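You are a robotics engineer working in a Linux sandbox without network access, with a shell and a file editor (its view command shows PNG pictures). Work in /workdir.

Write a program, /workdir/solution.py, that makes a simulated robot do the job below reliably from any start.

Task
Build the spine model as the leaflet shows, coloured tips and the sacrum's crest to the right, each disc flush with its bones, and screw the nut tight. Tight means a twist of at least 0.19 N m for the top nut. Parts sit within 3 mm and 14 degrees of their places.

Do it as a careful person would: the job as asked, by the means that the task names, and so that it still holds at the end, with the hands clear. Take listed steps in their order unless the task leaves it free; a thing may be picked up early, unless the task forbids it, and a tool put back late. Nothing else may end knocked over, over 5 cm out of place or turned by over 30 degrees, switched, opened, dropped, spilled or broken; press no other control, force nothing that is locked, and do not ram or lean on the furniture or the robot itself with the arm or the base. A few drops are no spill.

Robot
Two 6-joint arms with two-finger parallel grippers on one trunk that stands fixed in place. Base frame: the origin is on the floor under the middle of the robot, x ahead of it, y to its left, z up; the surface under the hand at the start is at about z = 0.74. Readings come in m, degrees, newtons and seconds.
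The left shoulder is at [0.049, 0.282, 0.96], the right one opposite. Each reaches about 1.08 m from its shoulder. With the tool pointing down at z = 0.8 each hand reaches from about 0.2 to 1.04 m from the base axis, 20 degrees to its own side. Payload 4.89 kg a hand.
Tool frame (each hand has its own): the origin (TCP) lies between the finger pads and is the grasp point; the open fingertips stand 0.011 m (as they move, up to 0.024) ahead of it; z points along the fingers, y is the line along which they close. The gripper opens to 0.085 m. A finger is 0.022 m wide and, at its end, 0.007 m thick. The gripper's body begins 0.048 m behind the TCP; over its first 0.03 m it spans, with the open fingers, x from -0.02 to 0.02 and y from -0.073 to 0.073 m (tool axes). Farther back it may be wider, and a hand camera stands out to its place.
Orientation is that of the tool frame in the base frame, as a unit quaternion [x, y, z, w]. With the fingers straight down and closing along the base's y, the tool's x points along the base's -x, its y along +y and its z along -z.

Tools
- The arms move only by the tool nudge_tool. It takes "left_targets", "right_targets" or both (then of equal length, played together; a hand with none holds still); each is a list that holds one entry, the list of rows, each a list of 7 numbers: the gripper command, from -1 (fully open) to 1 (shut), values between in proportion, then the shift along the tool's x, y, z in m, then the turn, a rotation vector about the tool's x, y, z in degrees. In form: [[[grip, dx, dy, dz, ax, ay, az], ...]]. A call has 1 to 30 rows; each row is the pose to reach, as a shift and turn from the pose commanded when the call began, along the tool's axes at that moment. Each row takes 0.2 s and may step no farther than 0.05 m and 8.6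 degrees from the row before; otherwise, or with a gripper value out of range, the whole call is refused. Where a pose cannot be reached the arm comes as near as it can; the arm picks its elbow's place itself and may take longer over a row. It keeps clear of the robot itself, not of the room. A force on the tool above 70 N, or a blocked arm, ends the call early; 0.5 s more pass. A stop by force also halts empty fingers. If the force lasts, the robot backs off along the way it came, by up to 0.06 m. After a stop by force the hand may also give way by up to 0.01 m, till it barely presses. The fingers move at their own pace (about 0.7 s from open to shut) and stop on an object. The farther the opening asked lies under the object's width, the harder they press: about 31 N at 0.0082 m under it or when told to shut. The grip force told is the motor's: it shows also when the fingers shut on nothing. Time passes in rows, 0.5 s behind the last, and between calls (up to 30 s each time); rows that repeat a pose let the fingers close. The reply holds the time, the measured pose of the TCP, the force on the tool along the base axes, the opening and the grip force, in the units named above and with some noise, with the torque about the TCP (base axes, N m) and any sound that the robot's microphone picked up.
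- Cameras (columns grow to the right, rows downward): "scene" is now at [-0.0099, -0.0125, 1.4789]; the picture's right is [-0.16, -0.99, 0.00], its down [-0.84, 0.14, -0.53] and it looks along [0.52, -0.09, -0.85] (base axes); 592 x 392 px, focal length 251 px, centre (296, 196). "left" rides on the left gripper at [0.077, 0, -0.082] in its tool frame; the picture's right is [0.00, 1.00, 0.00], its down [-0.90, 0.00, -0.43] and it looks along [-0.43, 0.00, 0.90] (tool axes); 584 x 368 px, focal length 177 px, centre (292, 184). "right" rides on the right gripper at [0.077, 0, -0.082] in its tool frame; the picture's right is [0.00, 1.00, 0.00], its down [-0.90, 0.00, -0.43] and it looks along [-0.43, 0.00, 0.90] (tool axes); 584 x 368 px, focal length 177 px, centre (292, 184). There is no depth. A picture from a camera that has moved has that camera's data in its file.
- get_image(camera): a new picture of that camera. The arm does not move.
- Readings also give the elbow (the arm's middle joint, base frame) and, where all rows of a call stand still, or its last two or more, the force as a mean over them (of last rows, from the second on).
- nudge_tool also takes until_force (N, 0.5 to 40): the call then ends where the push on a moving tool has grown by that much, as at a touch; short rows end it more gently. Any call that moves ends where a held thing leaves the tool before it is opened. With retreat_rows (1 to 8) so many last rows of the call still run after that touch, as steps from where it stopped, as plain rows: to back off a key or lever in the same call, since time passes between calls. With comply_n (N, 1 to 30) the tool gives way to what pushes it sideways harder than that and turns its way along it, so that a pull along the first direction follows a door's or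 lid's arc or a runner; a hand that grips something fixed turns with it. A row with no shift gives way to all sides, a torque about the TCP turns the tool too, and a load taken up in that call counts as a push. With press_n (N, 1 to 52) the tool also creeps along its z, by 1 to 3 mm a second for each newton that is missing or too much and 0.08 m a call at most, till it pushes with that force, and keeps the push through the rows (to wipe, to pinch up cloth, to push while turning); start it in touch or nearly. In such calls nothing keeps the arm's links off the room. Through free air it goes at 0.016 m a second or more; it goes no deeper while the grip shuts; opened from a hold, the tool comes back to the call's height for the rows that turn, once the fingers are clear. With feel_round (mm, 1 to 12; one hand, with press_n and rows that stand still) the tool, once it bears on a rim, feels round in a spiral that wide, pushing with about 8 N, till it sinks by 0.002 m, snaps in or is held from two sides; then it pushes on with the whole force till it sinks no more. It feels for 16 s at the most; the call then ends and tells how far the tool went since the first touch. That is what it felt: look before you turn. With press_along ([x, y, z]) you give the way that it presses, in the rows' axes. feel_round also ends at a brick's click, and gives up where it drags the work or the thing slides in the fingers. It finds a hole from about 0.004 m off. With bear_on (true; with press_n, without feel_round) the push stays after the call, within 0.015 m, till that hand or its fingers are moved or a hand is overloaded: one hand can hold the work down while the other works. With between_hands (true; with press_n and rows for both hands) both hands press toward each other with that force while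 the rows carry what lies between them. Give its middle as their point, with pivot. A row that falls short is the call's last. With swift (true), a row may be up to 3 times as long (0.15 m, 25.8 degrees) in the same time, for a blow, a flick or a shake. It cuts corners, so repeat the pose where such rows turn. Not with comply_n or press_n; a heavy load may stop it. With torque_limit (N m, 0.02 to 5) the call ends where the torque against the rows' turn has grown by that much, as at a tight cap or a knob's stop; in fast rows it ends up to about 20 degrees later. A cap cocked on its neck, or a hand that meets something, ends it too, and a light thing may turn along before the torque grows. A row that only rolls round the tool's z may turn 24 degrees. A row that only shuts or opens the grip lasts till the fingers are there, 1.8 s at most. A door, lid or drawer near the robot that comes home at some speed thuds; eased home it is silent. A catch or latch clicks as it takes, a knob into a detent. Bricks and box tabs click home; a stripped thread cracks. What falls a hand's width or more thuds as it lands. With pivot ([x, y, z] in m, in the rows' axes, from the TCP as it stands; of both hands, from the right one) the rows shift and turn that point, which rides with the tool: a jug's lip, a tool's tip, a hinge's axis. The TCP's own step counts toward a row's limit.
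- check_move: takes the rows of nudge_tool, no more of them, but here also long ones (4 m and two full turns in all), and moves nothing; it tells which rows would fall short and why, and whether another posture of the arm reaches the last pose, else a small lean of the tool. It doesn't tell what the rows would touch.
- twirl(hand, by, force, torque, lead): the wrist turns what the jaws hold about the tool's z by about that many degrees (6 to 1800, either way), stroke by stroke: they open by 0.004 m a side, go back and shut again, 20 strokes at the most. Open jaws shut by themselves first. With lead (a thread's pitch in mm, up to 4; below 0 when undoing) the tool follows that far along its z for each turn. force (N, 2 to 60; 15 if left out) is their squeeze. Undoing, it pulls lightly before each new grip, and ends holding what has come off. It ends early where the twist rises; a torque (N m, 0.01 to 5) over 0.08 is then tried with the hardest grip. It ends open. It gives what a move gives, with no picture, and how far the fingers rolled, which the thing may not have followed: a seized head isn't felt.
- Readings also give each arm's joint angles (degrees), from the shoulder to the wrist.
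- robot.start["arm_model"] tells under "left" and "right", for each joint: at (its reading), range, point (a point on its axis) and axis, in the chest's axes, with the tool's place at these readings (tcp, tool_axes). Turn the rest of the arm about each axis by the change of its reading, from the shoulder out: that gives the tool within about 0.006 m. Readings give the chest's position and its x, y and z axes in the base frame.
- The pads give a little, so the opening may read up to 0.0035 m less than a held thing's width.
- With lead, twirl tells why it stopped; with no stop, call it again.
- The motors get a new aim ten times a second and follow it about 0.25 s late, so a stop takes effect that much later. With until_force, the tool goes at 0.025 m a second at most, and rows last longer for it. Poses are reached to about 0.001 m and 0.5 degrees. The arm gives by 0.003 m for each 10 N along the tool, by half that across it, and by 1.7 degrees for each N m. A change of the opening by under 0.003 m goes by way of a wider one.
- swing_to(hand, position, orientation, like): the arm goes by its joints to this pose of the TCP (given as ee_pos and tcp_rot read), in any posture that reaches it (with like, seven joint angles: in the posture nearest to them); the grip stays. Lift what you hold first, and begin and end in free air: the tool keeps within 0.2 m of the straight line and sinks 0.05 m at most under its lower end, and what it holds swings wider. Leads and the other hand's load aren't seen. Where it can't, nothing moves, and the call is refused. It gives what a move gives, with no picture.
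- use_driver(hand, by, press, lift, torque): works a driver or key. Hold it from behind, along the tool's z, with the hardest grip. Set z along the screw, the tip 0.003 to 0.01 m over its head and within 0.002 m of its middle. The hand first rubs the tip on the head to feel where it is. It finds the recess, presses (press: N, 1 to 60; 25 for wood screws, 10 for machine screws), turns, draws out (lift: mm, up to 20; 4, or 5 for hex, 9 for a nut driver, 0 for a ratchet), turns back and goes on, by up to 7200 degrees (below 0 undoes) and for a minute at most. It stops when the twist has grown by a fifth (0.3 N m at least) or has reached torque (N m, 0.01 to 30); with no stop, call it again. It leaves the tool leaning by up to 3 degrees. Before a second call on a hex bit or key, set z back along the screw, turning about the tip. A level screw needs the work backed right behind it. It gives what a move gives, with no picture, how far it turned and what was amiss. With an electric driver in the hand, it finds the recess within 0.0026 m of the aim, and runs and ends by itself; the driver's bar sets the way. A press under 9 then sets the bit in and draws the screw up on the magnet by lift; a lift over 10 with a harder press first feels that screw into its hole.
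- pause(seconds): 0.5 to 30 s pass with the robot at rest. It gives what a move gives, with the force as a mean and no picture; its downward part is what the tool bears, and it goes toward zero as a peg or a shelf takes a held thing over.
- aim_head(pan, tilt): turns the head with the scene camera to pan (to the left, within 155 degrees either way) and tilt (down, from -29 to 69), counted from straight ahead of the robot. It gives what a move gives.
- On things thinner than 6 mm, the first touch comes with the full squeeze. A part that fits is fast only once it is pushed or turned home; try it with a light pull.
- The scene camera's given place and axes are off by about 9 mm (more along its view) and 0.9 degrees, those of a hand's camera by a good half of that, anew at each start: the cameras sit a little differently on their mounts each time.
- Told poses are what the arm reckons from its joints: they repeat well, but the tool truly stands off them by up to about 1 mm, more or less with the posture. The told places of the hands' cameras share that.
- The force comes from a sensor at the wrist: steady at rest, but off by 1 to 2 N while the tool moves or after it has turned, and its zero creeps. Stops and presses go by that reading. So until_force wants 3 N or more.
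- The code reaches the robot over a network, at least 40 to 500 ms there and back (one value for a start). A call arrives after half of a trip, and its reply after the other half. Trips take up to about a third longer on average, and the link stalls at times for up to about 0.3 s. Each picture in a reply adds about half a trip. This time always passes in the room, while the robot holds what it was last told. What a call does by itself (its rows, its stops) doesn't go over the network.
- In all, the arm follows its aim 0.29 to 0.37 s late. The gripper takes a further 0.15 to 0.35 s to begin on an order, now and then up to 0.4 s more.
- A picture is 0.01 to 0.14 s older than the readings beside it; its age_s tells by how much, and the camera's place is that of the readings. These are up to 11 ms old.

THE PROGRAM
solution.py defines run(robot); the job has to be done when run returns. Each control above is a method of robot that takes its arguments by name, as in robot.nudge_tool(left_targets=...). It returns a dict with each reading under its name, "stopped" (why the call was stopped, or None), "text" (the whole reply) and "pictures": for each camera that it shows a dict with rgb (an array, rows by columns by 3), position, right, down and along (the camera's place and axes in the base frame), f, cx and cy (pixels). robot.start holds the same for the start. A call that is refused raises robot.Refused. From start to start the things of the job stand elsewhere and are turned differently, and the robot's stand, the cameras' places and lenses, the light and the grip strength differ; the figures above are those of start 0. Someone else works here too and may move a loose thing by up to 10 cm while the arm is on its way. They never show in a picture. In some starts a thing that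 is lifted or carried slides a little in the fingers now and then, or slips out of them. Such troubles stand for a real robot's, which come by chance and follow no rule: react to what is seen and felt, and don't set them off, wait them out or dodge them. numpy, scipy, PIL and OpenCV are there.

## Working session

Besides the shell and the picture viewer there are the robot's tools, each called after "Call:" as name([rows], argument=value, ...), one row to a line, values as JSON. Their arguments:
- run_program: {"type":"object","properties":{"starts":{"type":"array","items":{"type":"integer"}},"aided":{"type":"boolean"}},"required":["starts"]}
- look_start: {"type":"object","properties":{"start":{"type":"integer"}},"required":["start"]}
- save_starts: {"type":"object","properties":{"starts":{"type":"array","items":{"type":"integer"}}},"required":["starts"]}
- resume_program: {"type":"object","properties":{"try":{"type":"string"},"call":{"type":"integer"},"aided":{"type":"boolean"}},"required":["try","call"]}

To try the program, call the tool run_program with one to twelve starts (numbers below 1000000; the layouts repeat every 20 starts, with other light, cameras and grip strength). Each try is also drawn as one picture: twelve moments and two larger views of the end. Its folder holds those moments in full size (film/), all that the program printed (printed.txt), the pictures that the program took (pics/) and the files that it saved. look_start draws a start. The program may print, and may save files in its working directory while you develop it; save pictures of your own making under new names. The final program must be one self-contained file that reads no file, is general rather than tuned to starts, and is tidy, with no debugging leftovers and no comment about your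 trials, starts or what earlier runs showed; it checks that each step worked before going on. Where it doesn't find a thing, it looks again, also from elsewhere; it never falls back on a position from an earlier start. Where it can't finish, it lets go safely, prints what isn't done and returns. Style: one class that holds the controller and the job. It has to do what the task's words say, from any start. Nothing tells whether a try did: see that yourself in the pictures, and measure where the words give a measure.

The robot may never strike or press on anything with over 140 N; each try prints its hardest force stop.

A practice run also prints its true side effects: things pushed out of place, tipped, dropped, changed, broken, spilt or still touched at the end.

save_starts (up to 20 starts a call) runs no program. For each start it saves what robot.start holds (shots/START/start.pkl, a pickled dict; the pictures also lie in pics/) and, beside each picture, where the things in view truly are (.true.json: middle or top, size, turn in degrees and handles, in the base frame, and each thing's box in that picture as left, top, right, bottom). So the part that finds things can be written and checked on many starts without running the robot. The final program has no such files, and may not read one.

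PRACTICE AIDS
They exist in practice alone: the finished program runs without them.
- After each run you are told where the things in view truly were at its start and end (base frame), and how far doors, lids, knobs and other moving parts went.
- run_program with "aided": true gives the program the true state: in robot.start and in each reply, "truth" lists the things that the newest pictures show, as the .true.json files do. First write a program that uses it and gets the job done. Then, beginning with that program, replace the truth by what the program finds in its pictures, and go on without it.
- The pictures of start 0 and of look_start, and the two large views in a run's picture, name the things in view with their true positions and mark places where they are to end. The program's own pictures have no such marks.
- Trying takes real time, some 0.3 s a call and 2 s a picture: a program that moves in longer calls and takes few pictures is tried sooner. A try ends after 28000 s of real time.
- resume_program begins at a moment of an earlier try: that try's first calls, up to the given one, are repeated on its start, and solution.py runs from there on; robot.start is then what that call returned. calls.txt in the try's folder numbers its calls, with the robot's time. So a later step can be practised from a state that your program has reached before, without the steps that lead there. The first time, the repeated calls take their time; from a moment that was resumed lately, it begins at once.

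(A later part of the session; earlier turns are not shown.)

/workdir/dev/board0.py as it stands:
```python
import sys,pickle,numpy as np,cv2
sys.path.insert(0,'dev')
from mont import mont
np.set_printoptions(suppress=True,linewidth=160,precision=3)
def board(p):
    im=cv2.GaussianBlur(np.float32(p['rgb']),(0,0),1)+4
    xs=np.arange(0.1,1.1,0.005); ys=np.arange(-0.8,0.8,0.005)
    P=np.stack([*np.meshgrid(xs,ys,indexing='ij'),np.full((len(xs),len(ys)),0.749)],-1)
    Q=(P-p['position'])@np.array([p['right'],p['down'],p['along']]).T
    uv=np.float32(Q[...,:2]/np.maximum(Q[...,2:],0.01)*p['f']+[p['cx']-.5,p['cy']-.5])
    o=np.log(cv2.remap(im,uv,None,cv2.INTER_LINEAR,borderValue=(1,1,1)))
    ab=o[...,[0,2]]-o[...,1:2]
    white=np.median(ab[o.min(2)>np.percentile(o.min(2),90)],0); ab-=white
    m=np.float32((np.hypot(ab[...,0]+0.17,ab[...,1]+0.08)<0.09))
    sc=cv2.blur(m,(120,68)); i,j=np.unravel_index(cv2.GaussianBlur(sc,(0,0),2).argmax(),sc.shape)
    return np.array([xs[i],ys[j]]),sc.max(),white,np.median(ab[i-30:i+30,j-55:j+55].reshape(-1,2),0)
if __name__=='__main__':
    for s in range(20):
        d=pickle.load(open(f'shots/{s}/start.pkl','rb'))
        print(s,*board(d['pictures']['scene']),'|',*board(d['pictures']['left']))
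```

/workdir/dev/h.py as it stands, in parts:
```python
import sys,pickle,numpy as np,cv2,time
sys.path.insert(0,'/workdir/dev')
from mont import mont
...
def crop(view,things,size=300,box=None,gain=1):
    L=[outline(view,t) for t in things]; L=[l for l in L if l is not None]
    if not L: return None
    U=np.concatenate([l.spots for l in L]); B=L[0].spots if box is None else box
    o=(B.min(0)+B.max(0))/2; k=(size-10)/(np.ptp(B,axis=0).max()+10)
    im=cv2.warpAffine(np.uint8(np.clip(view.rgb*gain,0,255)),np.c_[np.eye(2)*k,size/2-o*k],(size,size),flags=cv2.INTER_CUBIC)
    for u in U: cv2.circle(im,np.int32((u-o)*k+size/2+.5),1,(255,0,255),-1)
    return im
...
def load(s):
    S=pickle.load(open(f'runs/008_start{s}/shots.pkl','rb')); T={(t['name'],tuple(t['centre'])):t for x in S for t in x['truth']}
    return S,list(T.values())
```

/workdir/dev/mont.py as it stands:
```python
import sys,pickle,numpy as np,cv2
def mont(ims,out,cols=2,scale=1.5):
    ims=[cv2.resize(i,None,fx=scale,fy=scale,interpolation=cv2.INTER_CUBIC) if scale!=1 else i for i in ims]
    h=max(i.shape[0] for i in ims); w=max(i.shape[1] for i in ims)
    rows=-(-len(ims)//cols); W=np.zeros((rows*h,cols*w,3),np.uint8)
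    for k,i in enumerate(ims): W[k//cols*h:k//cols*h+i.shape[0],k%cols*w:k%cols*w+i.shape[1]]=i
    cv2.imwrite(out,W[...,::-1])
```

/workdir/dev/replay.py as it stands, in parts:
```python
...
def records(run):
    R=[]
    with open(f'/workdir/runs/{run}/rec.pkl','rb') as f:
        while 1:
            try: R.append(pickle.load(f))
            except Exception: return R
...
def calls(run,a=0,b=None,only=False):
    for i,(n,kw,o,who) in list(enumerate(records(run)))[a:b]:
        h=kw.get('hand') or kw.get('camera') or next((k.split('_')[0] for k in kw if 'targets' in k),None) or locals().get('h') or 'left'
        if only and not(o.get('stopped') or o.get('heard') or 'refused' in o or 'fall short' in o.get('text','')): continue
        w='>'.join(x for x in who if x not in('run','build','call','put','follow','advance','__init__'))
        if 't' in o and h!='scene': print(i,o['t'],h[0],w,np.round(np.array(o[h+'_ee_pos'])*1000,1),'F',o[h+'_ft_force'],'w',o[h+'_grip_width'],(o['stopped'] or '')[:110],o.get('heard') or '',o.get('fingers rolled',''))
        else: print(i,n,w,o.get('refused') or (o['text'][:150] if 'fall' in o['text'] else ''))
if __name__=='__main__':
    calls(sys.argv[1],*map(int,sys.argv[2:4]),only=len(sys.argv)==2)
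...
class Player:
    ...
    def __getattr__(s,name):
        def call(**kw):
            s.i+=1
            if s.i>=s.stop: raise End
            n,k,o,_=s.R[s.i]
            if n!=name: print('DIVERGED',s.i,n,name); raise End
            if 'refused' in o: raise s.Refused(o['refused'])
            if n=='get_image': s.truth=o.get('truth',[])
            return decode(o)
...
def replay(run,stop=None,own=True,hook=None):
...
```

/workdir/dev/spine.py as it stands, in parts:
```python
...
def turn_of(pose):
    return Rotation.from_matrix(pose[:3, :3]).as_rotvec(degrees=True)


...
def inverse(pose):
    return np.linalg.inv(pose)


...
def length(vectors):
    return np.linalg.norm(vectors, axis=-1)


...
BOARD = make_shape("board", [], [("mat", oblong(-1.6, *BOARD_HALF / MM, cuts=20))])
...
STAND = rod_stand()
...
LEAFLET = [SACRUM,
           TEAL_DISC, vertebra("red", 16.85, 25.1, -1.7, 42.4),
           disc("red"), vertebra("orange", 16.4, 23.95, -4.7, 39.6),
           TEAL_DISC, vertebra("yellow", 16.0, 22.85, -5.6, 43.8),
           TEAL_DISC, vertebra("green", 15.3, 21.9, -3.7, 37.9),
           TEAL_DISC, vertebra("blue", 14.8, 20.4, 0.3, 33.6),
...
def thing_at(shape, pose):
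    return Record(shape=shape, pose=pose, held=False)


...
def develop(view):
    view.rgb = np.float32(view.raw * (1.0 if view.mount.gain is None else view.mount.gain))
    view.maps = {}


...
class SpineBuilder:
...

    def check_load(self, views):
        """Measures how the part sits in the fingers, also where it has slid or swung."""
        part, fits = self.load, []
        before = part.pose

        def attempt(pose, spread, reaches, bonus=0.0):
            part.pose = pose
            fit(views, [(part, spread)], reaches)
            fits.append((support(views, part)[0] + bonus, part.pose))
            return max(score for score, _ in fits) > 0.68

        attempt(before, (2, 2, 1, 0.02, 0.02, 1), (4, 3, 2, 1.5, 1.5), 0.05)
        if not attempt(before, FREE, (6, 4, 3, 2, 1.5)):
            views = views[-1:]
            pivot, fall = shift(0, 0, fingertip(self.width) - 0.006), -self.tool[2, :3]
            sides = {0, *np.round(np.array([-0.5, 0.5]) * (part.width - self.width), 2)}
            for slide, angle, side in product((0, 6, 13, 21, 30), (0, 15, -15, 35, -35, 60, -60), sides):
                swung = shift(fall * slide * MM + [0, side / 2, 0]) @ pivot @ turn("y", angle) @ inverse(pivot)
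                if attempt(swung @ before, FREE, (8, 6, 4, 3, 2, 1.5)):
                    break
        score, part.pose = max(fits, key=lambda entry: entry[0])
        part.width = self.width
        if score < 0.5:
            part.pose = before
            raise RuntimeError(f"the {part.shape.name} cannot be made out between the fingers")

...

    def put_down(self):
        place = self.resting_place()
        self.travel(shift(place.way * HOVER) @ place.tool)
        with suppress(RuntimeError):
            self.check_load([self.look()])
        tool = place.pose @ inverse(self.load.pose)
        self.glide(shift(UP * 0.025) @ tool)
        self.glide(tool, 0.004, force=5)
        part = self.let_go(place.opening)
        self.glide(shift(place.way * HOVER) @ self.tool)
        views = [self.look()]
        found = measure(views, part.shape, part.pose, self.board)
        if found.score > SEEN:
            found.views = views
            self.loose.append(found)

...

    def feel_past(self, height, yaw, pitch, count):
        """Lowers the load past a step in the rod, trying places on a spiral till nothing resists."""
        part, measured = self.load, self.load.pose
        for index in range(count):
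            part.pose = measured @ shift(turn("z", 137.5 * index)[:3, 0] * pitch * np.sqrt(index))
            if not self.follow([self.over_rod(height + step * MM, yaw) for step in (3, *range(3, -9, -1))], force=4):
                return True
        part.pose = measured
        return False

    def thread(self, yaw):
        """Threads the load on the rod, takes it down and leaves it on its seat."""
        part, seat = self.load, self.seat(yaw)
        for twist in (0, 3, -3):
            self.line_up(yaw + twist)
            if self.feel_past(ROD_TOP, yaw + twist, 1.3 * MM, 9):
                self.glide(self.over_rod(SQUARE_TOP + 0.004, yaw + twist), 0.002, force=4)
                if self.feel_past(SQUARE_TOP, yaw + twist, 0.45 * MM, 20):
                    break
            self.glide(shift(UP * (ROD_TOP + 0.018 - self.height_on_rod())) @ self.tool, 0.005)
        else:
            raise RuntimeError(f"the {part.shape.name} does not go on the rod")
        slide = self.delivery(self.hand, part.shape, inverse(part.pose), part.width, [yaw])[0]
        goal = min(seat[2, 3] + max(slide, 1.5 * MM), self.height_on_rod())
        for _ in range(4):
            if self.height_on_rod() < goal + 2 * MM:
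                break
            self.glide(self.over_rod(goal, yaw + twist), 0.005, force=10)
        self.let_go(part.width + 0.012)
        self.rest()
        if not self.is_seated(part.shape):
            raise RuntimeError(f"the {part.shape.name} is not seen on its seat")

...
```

```bash
cd /workdir && cat > dev/summ.py <<'E'
"summ.py RUN..: per part pokes, scores"
from replay import *
import re
def summ(r):
    out=[]
    def hook(m,b,p):
        def wrap(name,after):
            f=getattr(b,name)
            def g(*a,**k):
                i=p.i; pre=b.load and b.load.pose
                try: res=f(*a,**k)
                except RuntimeError as e: out.append('!%s@%d'%(name,p.i)); raise
                after(i,res,pre,*a); return res
            setattr(b,name,g)
        last=[0]; su=m.support
        def support(*a): last[0]=su(*a); return last[0]
        m.support=support
        wrap('pick_up',lambda i,res,pre,pk:out.append('\n%d %s %s%d'%(i,pk.part.shape.name[:6],pk.hand[0],pk.grasp.lean)))
        def cl(i,res,pre,V):
            d=inverse(pre)@b.load.pose; out.append('L%.0f'%(100*su(V,b.load)[0])+('(%.1fmm %.1f°)'%(length(d[:3,3])*1000,length(turn_of(d))) if length(d[:3,3])>.0015 or length(turn_of(d))>1.5 else ''))
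        wrap('check_load',cl)
        wrap('feel_past',lambda i,res,pre,*a:out.append('p%d%s'%(p.i-i,'' if res else 'X')))
        wrap('put_down',lambda i,res,pre,*a:out.append('put'))
        wrap('is_seated',lambda i,res,pre,*a:out.append('S%.0f%s/%d'%(100*last[0][0],'' if res else 'X',sum(x[0]=='get_image' for x in p.R[i:p.i+1]))))
        def th(i,res,pre,*a):
            n=sum(bool(x[2].get('stopped')) and x[3][-5:-3]==['thread','glide'] for x in p.R[i:p.i]); 
            if n: out.append('jam%d'%n)
        wrap('thread',th)
    m,b,S=replay(r,hook=hook); R=records(r)
    print(r,' '.join(out).replace(' \n',' | '),[(i,x[2]['heard']) for i,x in enumerate(R) if x[2].get('heard')])
    return m,b,S
if __name__=='__main__':
    for r in sys.argv[1:]: summ(r)
E
export OMP_NUM_THREADS=1; python dev/summ.py 013_start0 013_start3 & python dev/summ.py 013_start9 013_start14; wait; for s in 0 3 9 14; do echo $s; python dev/replay.py 013_start$s 400 700 | grep screw_on | grep -v "travel\|look" | cut -c1-210; done
```

```text
013_start9 
58 sacrum r48 L71(2.9mm 3.4°) L69(1.9mm 0.3°) p2 p16 S62/1 | 115 teal d r48 L78(2.8mm 7.2°) L66(2.2mm 9.7°) p1 p6 S86/1 | 158 red ve r51 L75(1.9mm 1.1°) L68(1.7mm 0.5°) p1 p4 S61/1 | 199 red di r48 L68(1.6mm 6.3°) L76 p1 p1 S74/1 | 235 orange l25 L87(1.8mm 1.0°) L82 p1 p2 S74/1 | 277 teal d r48 L66 L74 p1 p1 S71/1 | 315 yellow r25 L82(1.7mm 0.6°) L78 p1 p6 S75/1 | 356 teal d r48 L65 L79(1.7mm 0.4°) p1 p1 S77/1 | 392 green  l0 L78 L76 p1 p1 S74/1 | 430 teal d l48 L68 L70(2.1mm 1.0°) p1 p9 S82/1 | 476 blue v r25 L81(1.8mm 0.7°) L78 p1 p8 S78/1 | 521 top nu r0 L90 L92(1.8mm 0.0°) []
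013_start14 
58 sacrum l48 L82 L72 p1 p15 S78/1 jam3 | 114 teal d l48 L67 L61(1.7mm 0.6°) p8 p14 S88/1 | 173 red ve r51 L73 L78(1.6mm 0.1°) p1 p3 S53/1 | 216 red di r48 L64(2.7mm 0.5°) L68 p1 p1 S64/1 | 254 orange l25 L78 L79 p1 p4 S70/1 | 296 teal d r48 L63 L59(3.7mm 0.6°) p1 p7 S74/1 | 342 yellow r51 L77(1.8mm 0.2°) L73(1.6mm 0.1°) p1 p1 S69/1 | 380 teal d l25 L64(4.7mm 18.0°) L64(1.1mm 14.1°) p1 p2 S75/1 jam4 | 423 green  l48 L79 L74 p1 p1 S72/1 | 461 teal d l48 L80 L77 p1 p1 S79/1 jam3 | 500 blue v l48 L77(1.7mm 0.5°) L80 p1 p1 S77/1 | 536 top nu r0 L85 L84 L83(1.5mm 0.0°) put !pick_up@587 | 589 top nu l0 L82 L91 S0X/0 []
013_start0 
58 sacrum r48 L66 L64 p1 p1 S53/1 | 97 teal d r48 L67(3.6mm 1.8°) L76(1.7mm 0.6°) p1 p1 S62/1 | 137 red ve r48 L76(2.7mm 0.2°) L76 p1 p1 S74/1 | 174 red di r48 L75 L79 p1 p1 S69/1 | 211 orange r51 L73 L75 p1 p1 S70/1 | 248 teal d r48 L70 L67 p1 p1 S80/1 | 285 yellow r25 L78 L77 p1 p1 S69/1 | 321 teal d l48 L67(0.9mm 1.8°) L69(4.8mm 4.3°) p1 p20X L63 p1 p20X L67 p1 p15 S76/1 | 440 green  l48 L71 L81 p1 p1 S77/1 | 477 teal d l48 L63(5.1mm 3.3°) L70(2.6mm 1.2°) p1 p1 S80/1 | 517 blue v r25 L81 L76 p1 p1 S79/1 | 555 top nu r25 L68 L69(3.0mm 23.8°) put !pick_up@593 !pick_up@603 !pick_up@613 !pick_up@623 | 625 top nu l0 L83(2.4mm 3.4°) L82 L74 put []
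013_start3 
58 sacrum l48 L80(3.4mm 2.3°) L82 p3 p13 S64/1 jam4 | 114 teal d l48 L78(3.3mm 0.6°) L66(8.3mm 4.8°) p1 p2 S69/1 jam4 | 157 red ve r51 L69 L73(1.6mm 0.6°) p1 p4 S58/1 | 201 red di r48 L68(3.2mm 0.2°) L78(1.6mm 0.5°) p1 p3 S66/1 | 241 orange l25 L69(2.3mm 3.7°) L78 p1 p1 S72/1 | 280 teal d l48 L72 L62(5.5mm 9.2°) p1 p15 S79/1 jam4 | 334 yellow r48 L83(2.7mm 0.4°) L74(0.5mm 1.8°) p1 p2 S70/1 | 375 teal d l48 L73(3.6mm 16.6°) L61(3.8mm 13.0°) p1 p15 S79/1 | 429 green  l0 L81 L77(0.5mm 5.2°) p1 p14 S76/1 | 480 teal d l48 L60 L70(2.6mm 0.4°) p1 p6 S71/1 | 521 blue v r25 L76 L75 p1 p1 S80/1 !pick_up@567 | 569 top nu r0 L89 L91 [(108, 'thud')]
0
649 1234.9 l screw_on>line_up>glide [ 462.   -64.5 1070.5] F [-0.4, -0.3, 0.2] w 0.0256   
650 1236.9 l screw_on>line_up>glide [ 462.2  -64.4 1056.5] F [0.1, -0.2, 0.0] w 0.0256   
651 1239.5 l screw_on>glide [ 462.2  -64.1 1049.4] F [0.3, 0.7, 0.0] w 0.0256 stopped in row 8 (left hand): the force on the tool changed by as much as was asked; the commanded pose now li  
652 1241.4 l screw_on>glide [ 461.6  -64.4 1086.6] F [-0.5, -0.3, -1.1] w 0.0256   
3
593 1003.7 r screw_on>line_up>glide [ 462.5  -12.4 1069.5] F [-3.2, 0.3, -0.9] w 0.0255   
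594 1005.5 r screw_on>line_up>glide [ 462.1  -12.2 1055.3] F [0.2, -0.2, -0.2] w 0.0255   
595 1007.9 r screw_on>glide [ 463.2  -12.2 1047.5] F [0.8, -0.2, -0.9] w 0.0255 stopped in row 9 (right hand): the force on the tool changed by as much as was asked; the commanded pose now l  
596 1079.1 r screw_on [ 464.5  -12.5 1045.6] F [-9.7, -0.2, -0.8] w 0.0385   1020.0
597 1142.9 r screw_on [ 464.7  -11.9 1044.8] F [-9.5, -0.2, -1.2] w 0.0385   361.0
598 1188.8 r screw_on [ 465.4  -11.6 1047.6] F [8.1, 0.7, 0.3] w 0.0 the grip shut on nothing  79.0
599 1190.0 r screw_on>rest [ 465.4  -11.6 1047.6] F [7.9, 0.6, 0.5] w 0.0   
600 1191.6 r screw_on>set_grip [ 465.1  -11.5 1047.1] F [8.1, 0.3, 0.1] w 0.0455   
9
545 833.1 r screw_on>line_up>glide [ 463.4 -112.8 1069.1] F [4.3, 2.9, 0.0] w 0.0259   
546 834.9 r screw_on>line_up>glide [ 463.7 -112.3 1055.2] F [-0.5, -0.7, -0.5] w 0.0259   
547 837.1 r screw_on>glide [ 464.2 -112.3 1047.1] F [1.3, -0.1, -0.7] w 0.0259 stopped in row 8 (right hand): the force on the tool changed by as much as was asked; the commanded pose now l  
548 874.1 r screw_on [ 465.  -113.3 1050.9] F [2.1, 1.0, 1.4] w 0.0 the grip shut on nothing  254.0
549 875.2 r screw_on>rest [ 465.  -113.3 1050.9] F [1.9, 1.2, 1.1] w 0.0   
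550 877.0 r screw_on>set_grip [ 465.  -113.3 1051. ] F [1.8, 2.1, 0.1] w 0.0459   
14
562 1025.5 r screw_on>line_up>glide [ 565.3  -13.  1070.1] F [-1.2, -1.5, -2.1] w 0.0259   
563 1027.5 r screw_on>line_up>glide [ 565.2  -13.2 1056.2] F [0.9, 0.0, 0.0] w 0.0259   
564 1030.0 r screw_on>glide [ 565.9  -13.2 1049. ] F [0.4, -0.2, -0.5] w 0.0259 stopped in row 8 (right hand): the force on the tool changed by as much as was asked; the commanded pose now l  
565 1031.9 r screw_on>glide [ 565.6  -12.8 1086.9] F [-0.6, -0.5, -1.3] w 0.0259   
614 1116.6 l screw_on>line_up>glide [ 563.9  -11.4 1070.6] F [-0.1, -1.3, -2.9] w 0.0259   
615 1118.6 l screw_on>line_up>glide [ 563.7  -11.7 1056.6] F [0.3, 0.0, 0.3] w 0.0259   
616 1121.5 l screw_on>glide [ 564.4  -13.1 1043.4] F [1.9, -1.9, -3.5] w 0.0259 stopped in row 11 (left hand): the force on the tool changed by as much as was asked; the commanded pose now l  
617 1188.2 l screw_on [ 564.5  -12.3 1042. ] F [0.0, 1.9, 2.1] w 0.0384   1040.0
618 1252.2 l screw_on [ 564.8  -12.5 1040.8] F [-0.1, 1.7, 1.9] w 0.0384   900.0
619 1290.5 l screw_on [ 564.8  -12.4 1040.8] F [0.5, 0.4, 0.9] w 0.0387 the twist at the wrist rose to the torque asked for  263.0
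620 1291.8 l screw_on>rest [ 564.8  -12.4 1040.8] F [0.2, 0.7, 0.6] w 0.0387   
621 1293.4 l screw_on>set_grip [ 564.8  -12.4 1040.8] F [0.7, 0.6, 0.8] w 0.0454   
622 1294.9 l screw_on>is_seated>rise>glide [ 564.6  -12.3 1081.2] F [0.6, 1.0, 0.6] w 0.0454   
```

```bash
cd /workdir && cat > /tmp/b.py <<'E'
import sys; sys.path.insert(0,'/workdir/dev')
from replay import *
r=sys.argv[1]
def hook(m,b,p):
    pu=b.pick_up
    def pick_up(pk): pu(pk); b.load.prior=b.load.pose; b.load.lean=pk.grasp.lean; b.load.nominal=inverse(pk.grasp.tool); b.load.at=p.i
    b.pick_up=pick_up
m,b,S=replay(r,hook=hook); R=records(r)
def st(t): return t and Record(**{k:(x.name if k=='shape' else x) for k,x in vars(t).items() if k!='views'})
for v in S.values():
    v.load=st(v.load); v.stand=st(v.stand); v.stack=list(map(st,v.stack)); v.loose=list(map(st,v.loose)); v.screens=[(a and a.name,T,B) for a,T,B in v.screens]; v.maps={}; v.rgb=None; v.raw=cv2.imencode('.png',v.raw)[1]; v.sight=cv2.imencode('.png',np.uint8(v.sight*255))[1]
    v.w=R[v.call-1][2].get(v.hand+'_grip_width')
pickle.dump((S,b.board.pose),open(f'/workdir/runs/{r}/views.pkl','wb'))
E
cp /tmp/b.py dev/mkviews.py; cat >> dev/h.py <<'E'
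SHAPES={x.name:x for x in LEAFLET+[STAND]}
def views(r):
    S,bp=pickle.load(open(f'/workdir/runs/{r}/views.pkl','rb'))
    for v in S.values():
        for t in [v.load,v.stand,*v.stack,*v.loose]:
            if t: t.shape=SHAPES[t.shape]
        v.screens=[(SHAPES.get(a,getattr(sp,'FINGERS',None)),T,B) for a,T,B in v.screens]; v.raw=cv2.imdecode(v.raw,1); v.sight=np.float32(cv2.imdecode(v.sight,0))/255; develop(v)
    return S,thing_at(BOARD,bp)
E
export OMP_NUM_THREADS=1; (for s in 0 3; do python dev/mkviews.py 013_start$s; done) & for s in 9 14; do python dev/mkviews.py 013_start$s; done; wait
cat > /tmp/b.py <<'E'
import sys; sys.path.insert(0,'/workdir/dev')
from h import *
ims=[]
for s,ats in((0,(321,477)),(3,(114,375)),(9,(115,)),(14,(380,))):
    S,bd=views(f'013_start{s}')
    for v in S.values():
        if v.load and any(0<v.load.at-a<20 for a in ats) and v.call-v.load.at<16:
            v.load.pose=v.load.prior; ims.append(crop(v,[v.load],240,gain=1.3))
mont(ims,'pics/m1.png',6,1)
E
python /tmp/b.py
```

```text
(no output)
```

View /workdir/pics/m1.png

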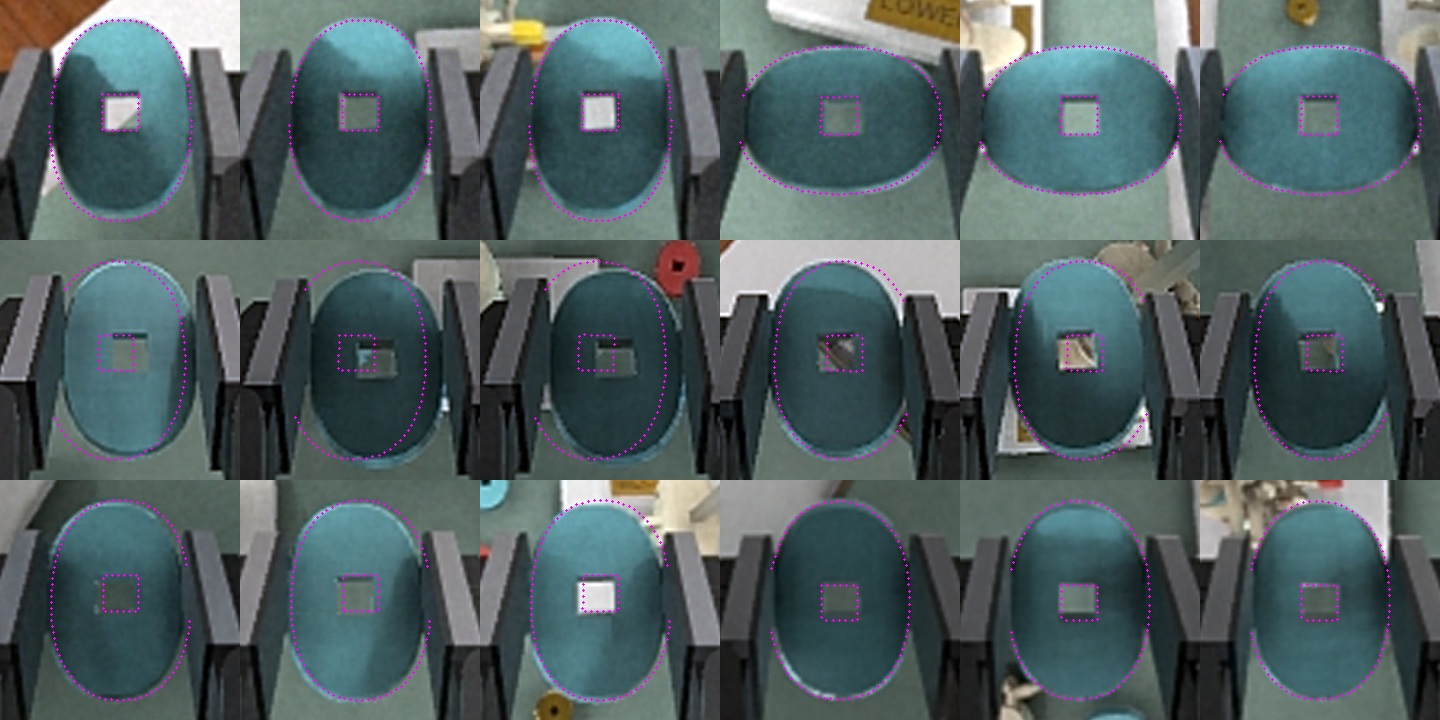

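```bash
cd /workdir && wc -l src/*.py && cat src/a_geometry.py src/b_shapes.py
```

```text
  113 src/a_geometry.py
  280 src/b_shapes.py
  188 src/c_vision.py
  143 src/d_search.py
  659 src/e_builder.py
   21 src/z_debug.py
 1404 total
"""Builds the lower spine model on its rod stand and tightens the top nut.

Things are found by their colours and then measured by fitting their outlines to the hand cameras'
pictures.  Poses are 4 x 4 matrices in metres; the shapes are written down in millimetres.
"""
from contextlib import suppress
from functools import lru_cache
from itertools import islice, product
from types import SimpleNamespace as Record

import cv2
import numpy as np
from scipy.spatial import ConvexHull, cKDTree
from scipy.spatial.transform import Rotation

MM = 0.001
UP = np.array([0.0, 0.0, 1.0])


# ---------------------------------------------------------------------------------- geometry

def shift(*offset):
    pose = np.eye(4)
    pose[:3, 3] = np.ravel(offset)
    return pose


def spin(degrees):
    """The turn by a rotation vector."""
    pose = np.eye(4)
    pose[:3, :3] = cv2.Rodrigues(np.radians(np.array(degrees, float)))[0]
    return pose


def turn(axis, degrees):
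    return spin(np.eye(3)["xyz".index(axis)] * degrees)


def turn_of(pose):
    return Rotation.from_matrix(pose[:3, :3]).as_rotvec(degrees=True)


def at(pose, position):
    """The same orientation at another position."""
    pose = pose.copy()
    pose[:3, 3] = position
    return pose


def inverse(pose):
    return np.linalg.inv(pose)


def apply(pose, points):
    return points @ pose[:3, :3].T + pose[:3, 3]


def length(vectors):
    return np.linalg.norm(vectors, axis=-1)


def tilt_of(pose):
    return np.degrees(np.arccos(np.clip(pose[2, 2], -1, 1)))


def yaw_of(pose):
    return np.degrees(np.arctan2(pose[1, 0] - pose[0, 1], pose[0, 0] + pose[1, 1]))


def levelled(pose, height):
    return at(turn("z", yaw_of(pose)), [pose[0, 3], pose[1, 3], height])


def apart(first, second):
    """How far two hand poses differ, heights aside, in metres."""
    return length((first - second)[:2, 3]) + 0.1 * length((first - second)[:3, :3].ravel())


def paced(poses):
    """Thins a dense row of poses out to steps that the arm takes in one row each."""
    poses = np.array(poses)
    steps = np.diff(poses, axis=0)
    turns = np.degrees(length(steps[:, :3, :3].reshape(-1, 9)) / np.sqrt(2))
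    sizes = np.maximum(length(steps[:, :3, 3]) / 0.047, turns / 8.3)
    if sizes.sum() < 0.01:
        return []
    kept, run = [], 0.0
    for pose, size in zip(poses, sizes):
        if run + size > 1:
            kept.append(pose)
            run = 0.0
        run += size
    return kept + [poses[-1]] * 2


def grid(*axes):
    return np.stack(np.meshgrid(*axes, indexing="ij"), -1).astype(float)


def points_of(*axes):
    return grid(*axes).reshape(-1, len(axes))


def box_round(points):
    return np.array([points.min(0), points.max(0)])


def box_gap(boxes, points):
    """The least distance from any point to any box, below zero inside."""
    beyond = np.maximum(boxes[:, :1] - points, points - boxes[:, 1:])
    return (length(beyond.clip(0)) + beyond.max(-1).clip(None, 0)).min(initial=1.0)


# ------------------------------------------------------------------------------ arms and hands

SIDES = {"left": 1, "right": -1}
SHOULDER = np.array([0.06, 0.42, 0.96])
UPPER_ARM, FOREARM, WRIST_OFFSET, WRIST_LINK, HAND_LENGTH = 0.425, 0.392, 0.134, 0.1, 0.242
JOINT_RANGES = np.array([[-165, -90, 14, -60, 20, -170], [165, 107, 158, 268, 160, 170]])
DOWN = np.diag([-1.0, 1.0, -1.0, 1.0])
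PARKED = {"left": at(DOWN, [0.53, 0.58, 1.15]), "right": at(DOWN, [0.45, -0.72, 1.15])}
WIDE_OPEN = 0.085
LENS = np.array([0.077, 0.0, -0.082])
CAMERA = shift(0.080, 0, -0.100) @ turn("y", -25.5)
CAMERA_BOX = np.array([[[-13, -13, -13], [13, 13, 13]]]) * MM


def leaning(heading, lean):
    """Fingers down, then swung towards the heading by the lean, which brings the camera on top."""
    return turn("z", heading + 180) @ turn("y", lean) @ DOWN


def fingertip(width):
    """How far the fingertips stand ahead of the tool's origin at an opening."""
    return np.sqrt(0.05715 ** 2 - (width / 2 - 0.0049) ** 2) - 0.0327


@lru_cache(None)
def hand_boxes(width):
    tip, y = fingertip(width) / MM, width / 2 / MM
    finger = np.array([[[-11, y, tip - 38], [11, y + 7, tip]],
                       [[-8, y, tip - 38], [8, y + 13, tip - 8]],
                       [[-20, y, -74], [20, y + 16, tip - 38]],
                       [[-14, y, -100], [14, y + 31, tip - 45]]])
    body = [[[-20, -38, -74], [20, 38, -48]], [[-30, -38, -100], [30, 38, -74]],
            [[-38, -38, -200], [38, 38, -100]], [[-57, -40, -122], [-30, 40, -84]],
            [[37, -13, -125], [66, 13, -103]]]
    return np.sort(np.r_[finger, finger * [1, -1, 1], body], axis=1) * MM


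@lru_cache(None)
def hand_corners(width):
    return np.concatenate([points_of(*np.linspace(*box, 3).T) for box in hand_boxes(width)])


def mirrored(hand, pose):
    flip = np.diag([1.0, SIDES[hand], 1.0, 1.0])
    return flip @ pose @ flip


def joints_for(hand, tool, slack=0):
    """Joint angles of the elbow-up posture, or None where the pose is out of range."""
    tool = mirrored(hand, tool)
    x, y, z = tool[:3, 3] - HAND_LENGTH * tool[:3, 2] - SHOULDER
    radius = np.hypot(x, y)
    if radius < 1.4 * WRIST_OFFSET:
        return None
    pan = -np.arctan2(y, x) - np.arcsin(WRIST_OFFSET / radius)
    rest = turn("z", np.degrees(pan)) @ tool @ DOWN
    pitch = np.arctan2(rest[0, 2], rest[2, 2])
    x = np.sqrt(radius ** 2 - WRIST_OFFSET ** 2) - WRIST_LINK * np.cos(pitch)
    z += WRIST_LINK * np.sin(pitch)
    bend = (x * x + z * z - UPPER_ARM ** 2 - FOREARM ** 2) / (2 * UPPER_ARM * FOREARM)
    elbow = np.arccos(np.clip(bend, -1, 1))
    lift = np.arctan2(x, z) - np.arctan2(FOREARM * np.sin(elbow), UPPER_ARM + FOREARM * bend)
    joints = np.degrees([pan, lift, elbow, lift + elbow - pitch, np.arccos(rest[1, 2].clip(-1, 1)),
                         np.arctan2(rest[1, 0], rest[1, 1])])
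    beyond = np.maximum(JOINT_RANGES[0] - joints, joints - JOINT_RANGES[1])
    return joints if beyond.max() < slack else None


def posture(hand, joints):
    """The tool's pose and the axes of the links, as pairs of end points."""
    pan, lift, elbow, pitch, swivel, roll = joints
    plane = at(turn("z", -pan), SHOULDER)
    across = plane[:3, 1]
    upper, fore, link = ((plane @ turn("y", angle))[:3, 2]
                         for angle in (lift, lift + elbow, lift + elbow - pitch + 90))
    bend = SHOULDER + UPPER_ARM * upper
    first = bend + FOREARM * fore
    second = first - WRIST_OFFSET * across
    third = second + WRIST_LINK * link
    tool = plane @ turn("y", lift + elbow - pitch) @ turn("x", swivel - 90) @ turn("z", roll) @ DOWN
    along = tool[:3, 2]
    links = np.array([[SHOULDER - 0.138 * across, bend - 0.138 * across], [bend, first],
                      [first + 0.025 * across, second], [second - 0.025 * link, third],
                      [third - 0.025 * along, third + 0.08 * along]])
    return mirrored(hand, at(tool, third + HAND_LENGTH * along)), links * [1, SIDES[hand], 1]


def lifted(hand, pose, height):
    """The pose raised straight towards a height, as far as the arm reaches."""
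    while pose[2, 3] < height - MM:
        higher = shift(UP * min(0.02, height - pose[2, 3])) @ pose
        if joints_for(hand, higher) is None:
            break
        pose = higher
    return pose


def sweep(hand, start, goal, straight):
    """Poses at evenly changing joint angles, if wanted with their positions on the straight line."""
    joints = [joints_for(hand, pose, slack=180) for pose in (start, goal)]
    poses = np.array([posture(hand, angles)[0] for angles in np.linspace(*joints, 80)])
    if straight:
        poses[:, :3, 3] = np.linspace(start[:3, 3], goal[:3, 3], 80)
    return poses


@lru_cache(None)
def parked_arm(hand):
    """Points round the arm that waits while the other one works."""
    links = posture(hand, joints_for(hand, PARKED[hand]))[1]
    centres = [*np.linspace(links[:, 0], links[:, 1], 8).reshape(-1, 3), PARKED[hand][:3, 3] + UP * 0.06]
    return np.concatenate([ball(centre, 0.09) for centre in centres])


def link_gap(links, points):
    spans = links[:, 1:] - links[:, :1]
    arms = points - links[:, :1]
    share = ((arms * spans).sum(-1) / (spans ** 2).sum(-1)).clip(0, 1)
    return length(arms - share[..., None] * spans).min(initial=1.0) - 0.055


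# ------------------------------------------------------------------------------------ shapes
# A part's origin is the middle of its hole's lower end; its x axis points to the tip or crest.

def ball(centre, radii, count=40):
    index = np.arange(count) + 0.5
    z = 1 - 2 * index / count
    across = np.sqrt(1 - z * z)
    return centre + np.c_[across * np.cos(2.4 * index), across * np.sin(2.4 * index), z] * radii


def bar(start, end, radius):
    return np.r_[ball(start, radius), ball(end, radius)]


def oval(z, a, b, x=0.0, front=2.0, back=None, count=40):
    angle = np.arange(count) * 2 * np.pi / count
    cos, sin = np.cos(angle), np.sin(angle)
    power = 2 / np.where(cos > 0, back or front, front)
    return np.c_[x + a * np.sign(cos) * abs(cos) ** power, b * np.sign(sin) * abs(sin) ** power,
                 np.full(count, z)]


def oblong(z, a, b, x=0.0, y=0.0, cuts=1):
    corners = np.array([[a, -b], [a, b], [-a, b], [-a, -b], [a, -b]], float) + [x, y]
    sides = [np.linspace(p, q, cuts, endpoint=False) for p, q in zip(corners, corners[1:])]
    return np.c_[np.concatenate(sides), np.full(4 * cuts, z)]


def loft(rings):
    return [np.r_[lower, upper] for lower, upper in zip(rings, rings[1:])]


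def blade(profile, half):
    return np.array([[x, y, z] for x, z in profile for y in (-half, half)], float)


def make_shape(name, layers, marks, **facts):
    """Each layer holds (colour, convex piece) that share an outline; marks are (colour, loop)."""
    vertices = []

    def enter(colour, points):
        first = sum(map(len, vertices))
        vertices.append(points * MM)
        return Record(colour=colour, index=np.arange(first, first + len(points)))

    layers = [[enter(*piece) for piece in layer] for layer in layers]
    marks = [enter(*mark) for mark in marks]
    return Record(name=name, layers=layers, marks=marks, vertices=np.concatenate(vertices), **facts)


def make_part(name, pieces, height, hole, grips, yaws=(0,), rests=()):
    """Adds the skin's points, and probes by colour; the last piece is the one to look out for.

    Yaws are the right turns on the rod, rests the ways it may lie other than upright."""
    low, high = box_round(np.concatenate([piece for _, piece in pieces]))
    lattice = points_of(*(np.arange(a + 0.1, b, 1.5) for a, b in zip(low, high)))
    faces = [ConvexHull(piece).equations for _, piece in pieces]
    depths = np.array([-(lattice @ face[:, :3].T + face[:, 3]).max(1) for face in faces])
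    depth, paint = depths.max(0), np.array([colour for colour, _ in pieces])[depths.argmax(0)]
    skin = lattice[(depth > -0.3) & (depth < 1.2)]
    skin = skin[np.unique(skin // 4, axis=0, return_index=True)[1]] * MM
    chance = np.random.default_rng(0)
    probes = {colour: chance.permutation(lattice[(paint == colour) & (abs(depth - 2) < 1)])[:60] * MM
              for colour, _ in pieces}
    marks = [("hole", hole + [0, 0, height]), ("hole", hole[::-1])]
    return make_shape(name, [pieces], marks, height=height * MM, skin=skin, probes=probes,
                      cue=pieces[-1][0], boxes=np.array([[low, high]]) * MM, grips=grips, yaws=yaws,
                      rests=rests)


def grip(centre, width, heading, lean, depth, off=0.0, cost=0.0, slope=0.0):
    """A way to hold a part: its centre lies `depth` behind the fingertips and `off` the pads' middle."""
    tool = shift(np.array(centre) * MM) @ turn("y", -slope) @ leaning(heading, lean)
    tool = tool @ shift(off * MM, 0, depth * MM - fingertip(width * MM))
    return Record(tool=tool, width=width * MM, centre=np.array(centre) * MM, lean=lean, cost=cost)


SQUARE_HOLE = oblong(0, 4.16, 4.16)


def vertebra(colour, a, b, x, span):
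    body = loft([oval(z, a * f, b * f, x, 2.2, 2.62)
                 for z, f in [(0, 1), (2.6, 1.05), (13, 0.93), (23.4, 1.05), (26, 1)]])
    side = [bar([-3, 13.8, 15.6], [10.4, 13.8, 15.6], 5), bar([10.4, 13.8, 15.6], [20, 0, 13], 5.1),
            bar([6, 15, 16.3], [9.9, span, 17.2], 3.7), ball([9.9, span, 17.2], 4.6),
            ball([13.9, 15, 21.6], [5.4, 4, 9.4]), ball([18.2, 8.9, 7.4], [4.7, 3.5, 6.1])]
    arch = side + [piece * [1, -1, 1] for piece in side]
    arch.append(blade([(19, 7.1), (32.9, 5), (32.9, 18.6), (19, 19.4)], 2.7))
    tip = blade([(32.9, 3.4), (44, 3.4), (47, 6.1), (47, 15), (43, 17.8), (32.9, 19.4)], 3.5)
    behind = [x + a, 0, 0]
    pieces = [("bone", piece) for piece in body + [piece + behind for piece in arch]]
    grips = [grip([x, 0, 16], 2.03 * b, 0, lean, 9) for lean in (48, 25, 0, -20)]
    grips += [grip([x, 0, z], 2.03 * b, 180, lean, 8, cost=0.5)
              for lean, z in [(51, 21), (25, 18), (0, 16), (-25, 16)]]
    return make_part(colour + " vertebra", pieces + [(colour, tip + behind)], 26, SQUARE_HOLE, grips)


def disc(colour):
    rings = [oval(z, 16.55 - inset, 23.15 - inset, 0, 2.25)
             for z, inset in [(0, 0.95), (1.5, 0), (8.5, 0), (10, 0.95)]]
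    grips = [grip([0, 0, 5], width, heading, lean, depth, off, cost)
             for heading, width, cost in [(90, 33, 0), (-90, 33, 0), (0, 46, 2), (180, 46, 2)]
             for lean, depth, off in [(48, 2.7, 8), (25, 2.1, 6), (0, 4, 0), (-25, 2.1, -6)]]
    return make_part(colour + " disc", [(colour, np.concatenate(rings))], 10, SQUARE_HOLE, grips,
                     yaws=(0, 180))


def sacrum():
    sections = [(0, 13.4, 16.1, 1.9), (14, 13.1, 23.8, 2.7), (28, 13.7, 31.2, 3.4),
                (40, 16, 42.7, 3.3), (45, 18.7, 47.4, 4.4), (53.2, 19.8, 50.2, 2.6),
                (60, 17.3, 42, 0.6)]
    body = loft([oval(*section, 2.08, 2.16) for section in sections])
    crest = blade([(8, 5.4), (20.1, 7.2), (32.2, 29.2), (32.5, 47.5), (26.4, 52.7), (14, 51.6)], 3.5)
    grips = [grip([8.3, 0, 36], 48, heading, lean, 10, slope=5)
             for heading, lean in product((90, -90), (48, 25, 0, -25))]
    grips += [grip([x, 0, z], 7, 180, lean, 0, cost=2)
              for x, z, lean in [(31, 34, 48), (33.5, 31, 25), (35, 24, 0)]]
    return make_part("sacrum", [("bone", piece) for piece in body + [crest]], 60, SQUARE_HOLE, grips)


def top_nut():
    collar = np.r_[oval(0, 8, 8), oval(4, 8, 8)]
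    wheel = np.concatenate([oval(z, r, r) for z, r in [(4, 12), (5, 12.7), (14, 12.7), (15, 12)]])
    grips = [grip([0, 0, 10], 25.6, heading, lean, 4 - abs(lean) / 15)
             for heading, lean in product(range(0, 360, 45), (0, 25, -25))]
    return make_part("top nut", [("brass", collar), ("brass", wheel)], 15, oval(0, 3.2, 3.2), grips,
                     yaws=range(0, 360, 90))


def rod_stand():
    """Its origin lies under the rod, with the x axis to the right as seen from the label."""
    plate = np.concatenate([oblong(z, 74.8 - inset, 55 - inset, 12)
                            for z, inset in [(0, 2), (2.3, 0), (15.7, 0), (18, 2)]])
    rod = loft([oblong(z, 3.95, 3.95) for z in np.linspace(18, 252, 6)])
    rod.append(np.concatenate([oval(z, r, r) for z, r in [(252, 2.8), (269, 2.8), (270, 1.8)]]))
    skin = [oblong(z, 4, 4) for z in np.linspace(18, 270, 64)] + [oblong(17, 75, 55, 12, cuts=30)]
    skin.append(points_of(np.arange(-53, 80, 10), np.arange(-45, 50, 10), [18]))
    probes = {"white": oblong(18, 68, 45, 12, cuts=12) * MM, "mat": oblong(0, 90, 70, 12, cuts=12) * MM}
    return make_shape("stand", [[("white", plate)], [("any", piece) for piece in rod]],
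                      [("any", oblong(18.3, 37.6, 8.9, 12, -40))], skin=np.concatenate(skin) * MM,
                      probes=probes, cue="white", rests=(),
                      boxes=np.array([box_round(plate), box_round(np.concatenate(rod))]) * MM)


TABLE_HEIGHT, BOARD_THICKNESS, BOARD_HALF = 0.74, 0.009, np.array([0.17, 0.3])
PLATE_TOP, SQUARE_TOP, ROD_TOP = 0.018, 0.252, 0.27
BOARD = make_shape("board", [], [("mat", oblong(-1.6, *BOARD_HALF / MM, cuts=20))])
BOARD_PEG = np.concatenate([oblong(z, 4, 4, 100, 140) for z in (4, 8, 12)]) * MM
STAND = rod_stand()
SACRUM, TEAL_DISC, NUT = sacrum(), disc("teal"), top_nut()
LEAFLET = [SACRUM,
           TEAL_DISC, vertebra("red", 16.85, 25.1, -1.7, 42.4),
           disc("red"), vertebra("orange", 16.4, 23.95, -4.7, 39.6),
           TEAL_DISC, vertebra("yellow", 16.0, 22.85, -5.6, 43.8),
           TEAL_DISC, vertebra("green", 15.3, 21.9, -3.7, 37.9),
           TEAL_DISC, vertebra("blue", 14.8, 20.4, 0.3, 33.6),
           NUT]
```

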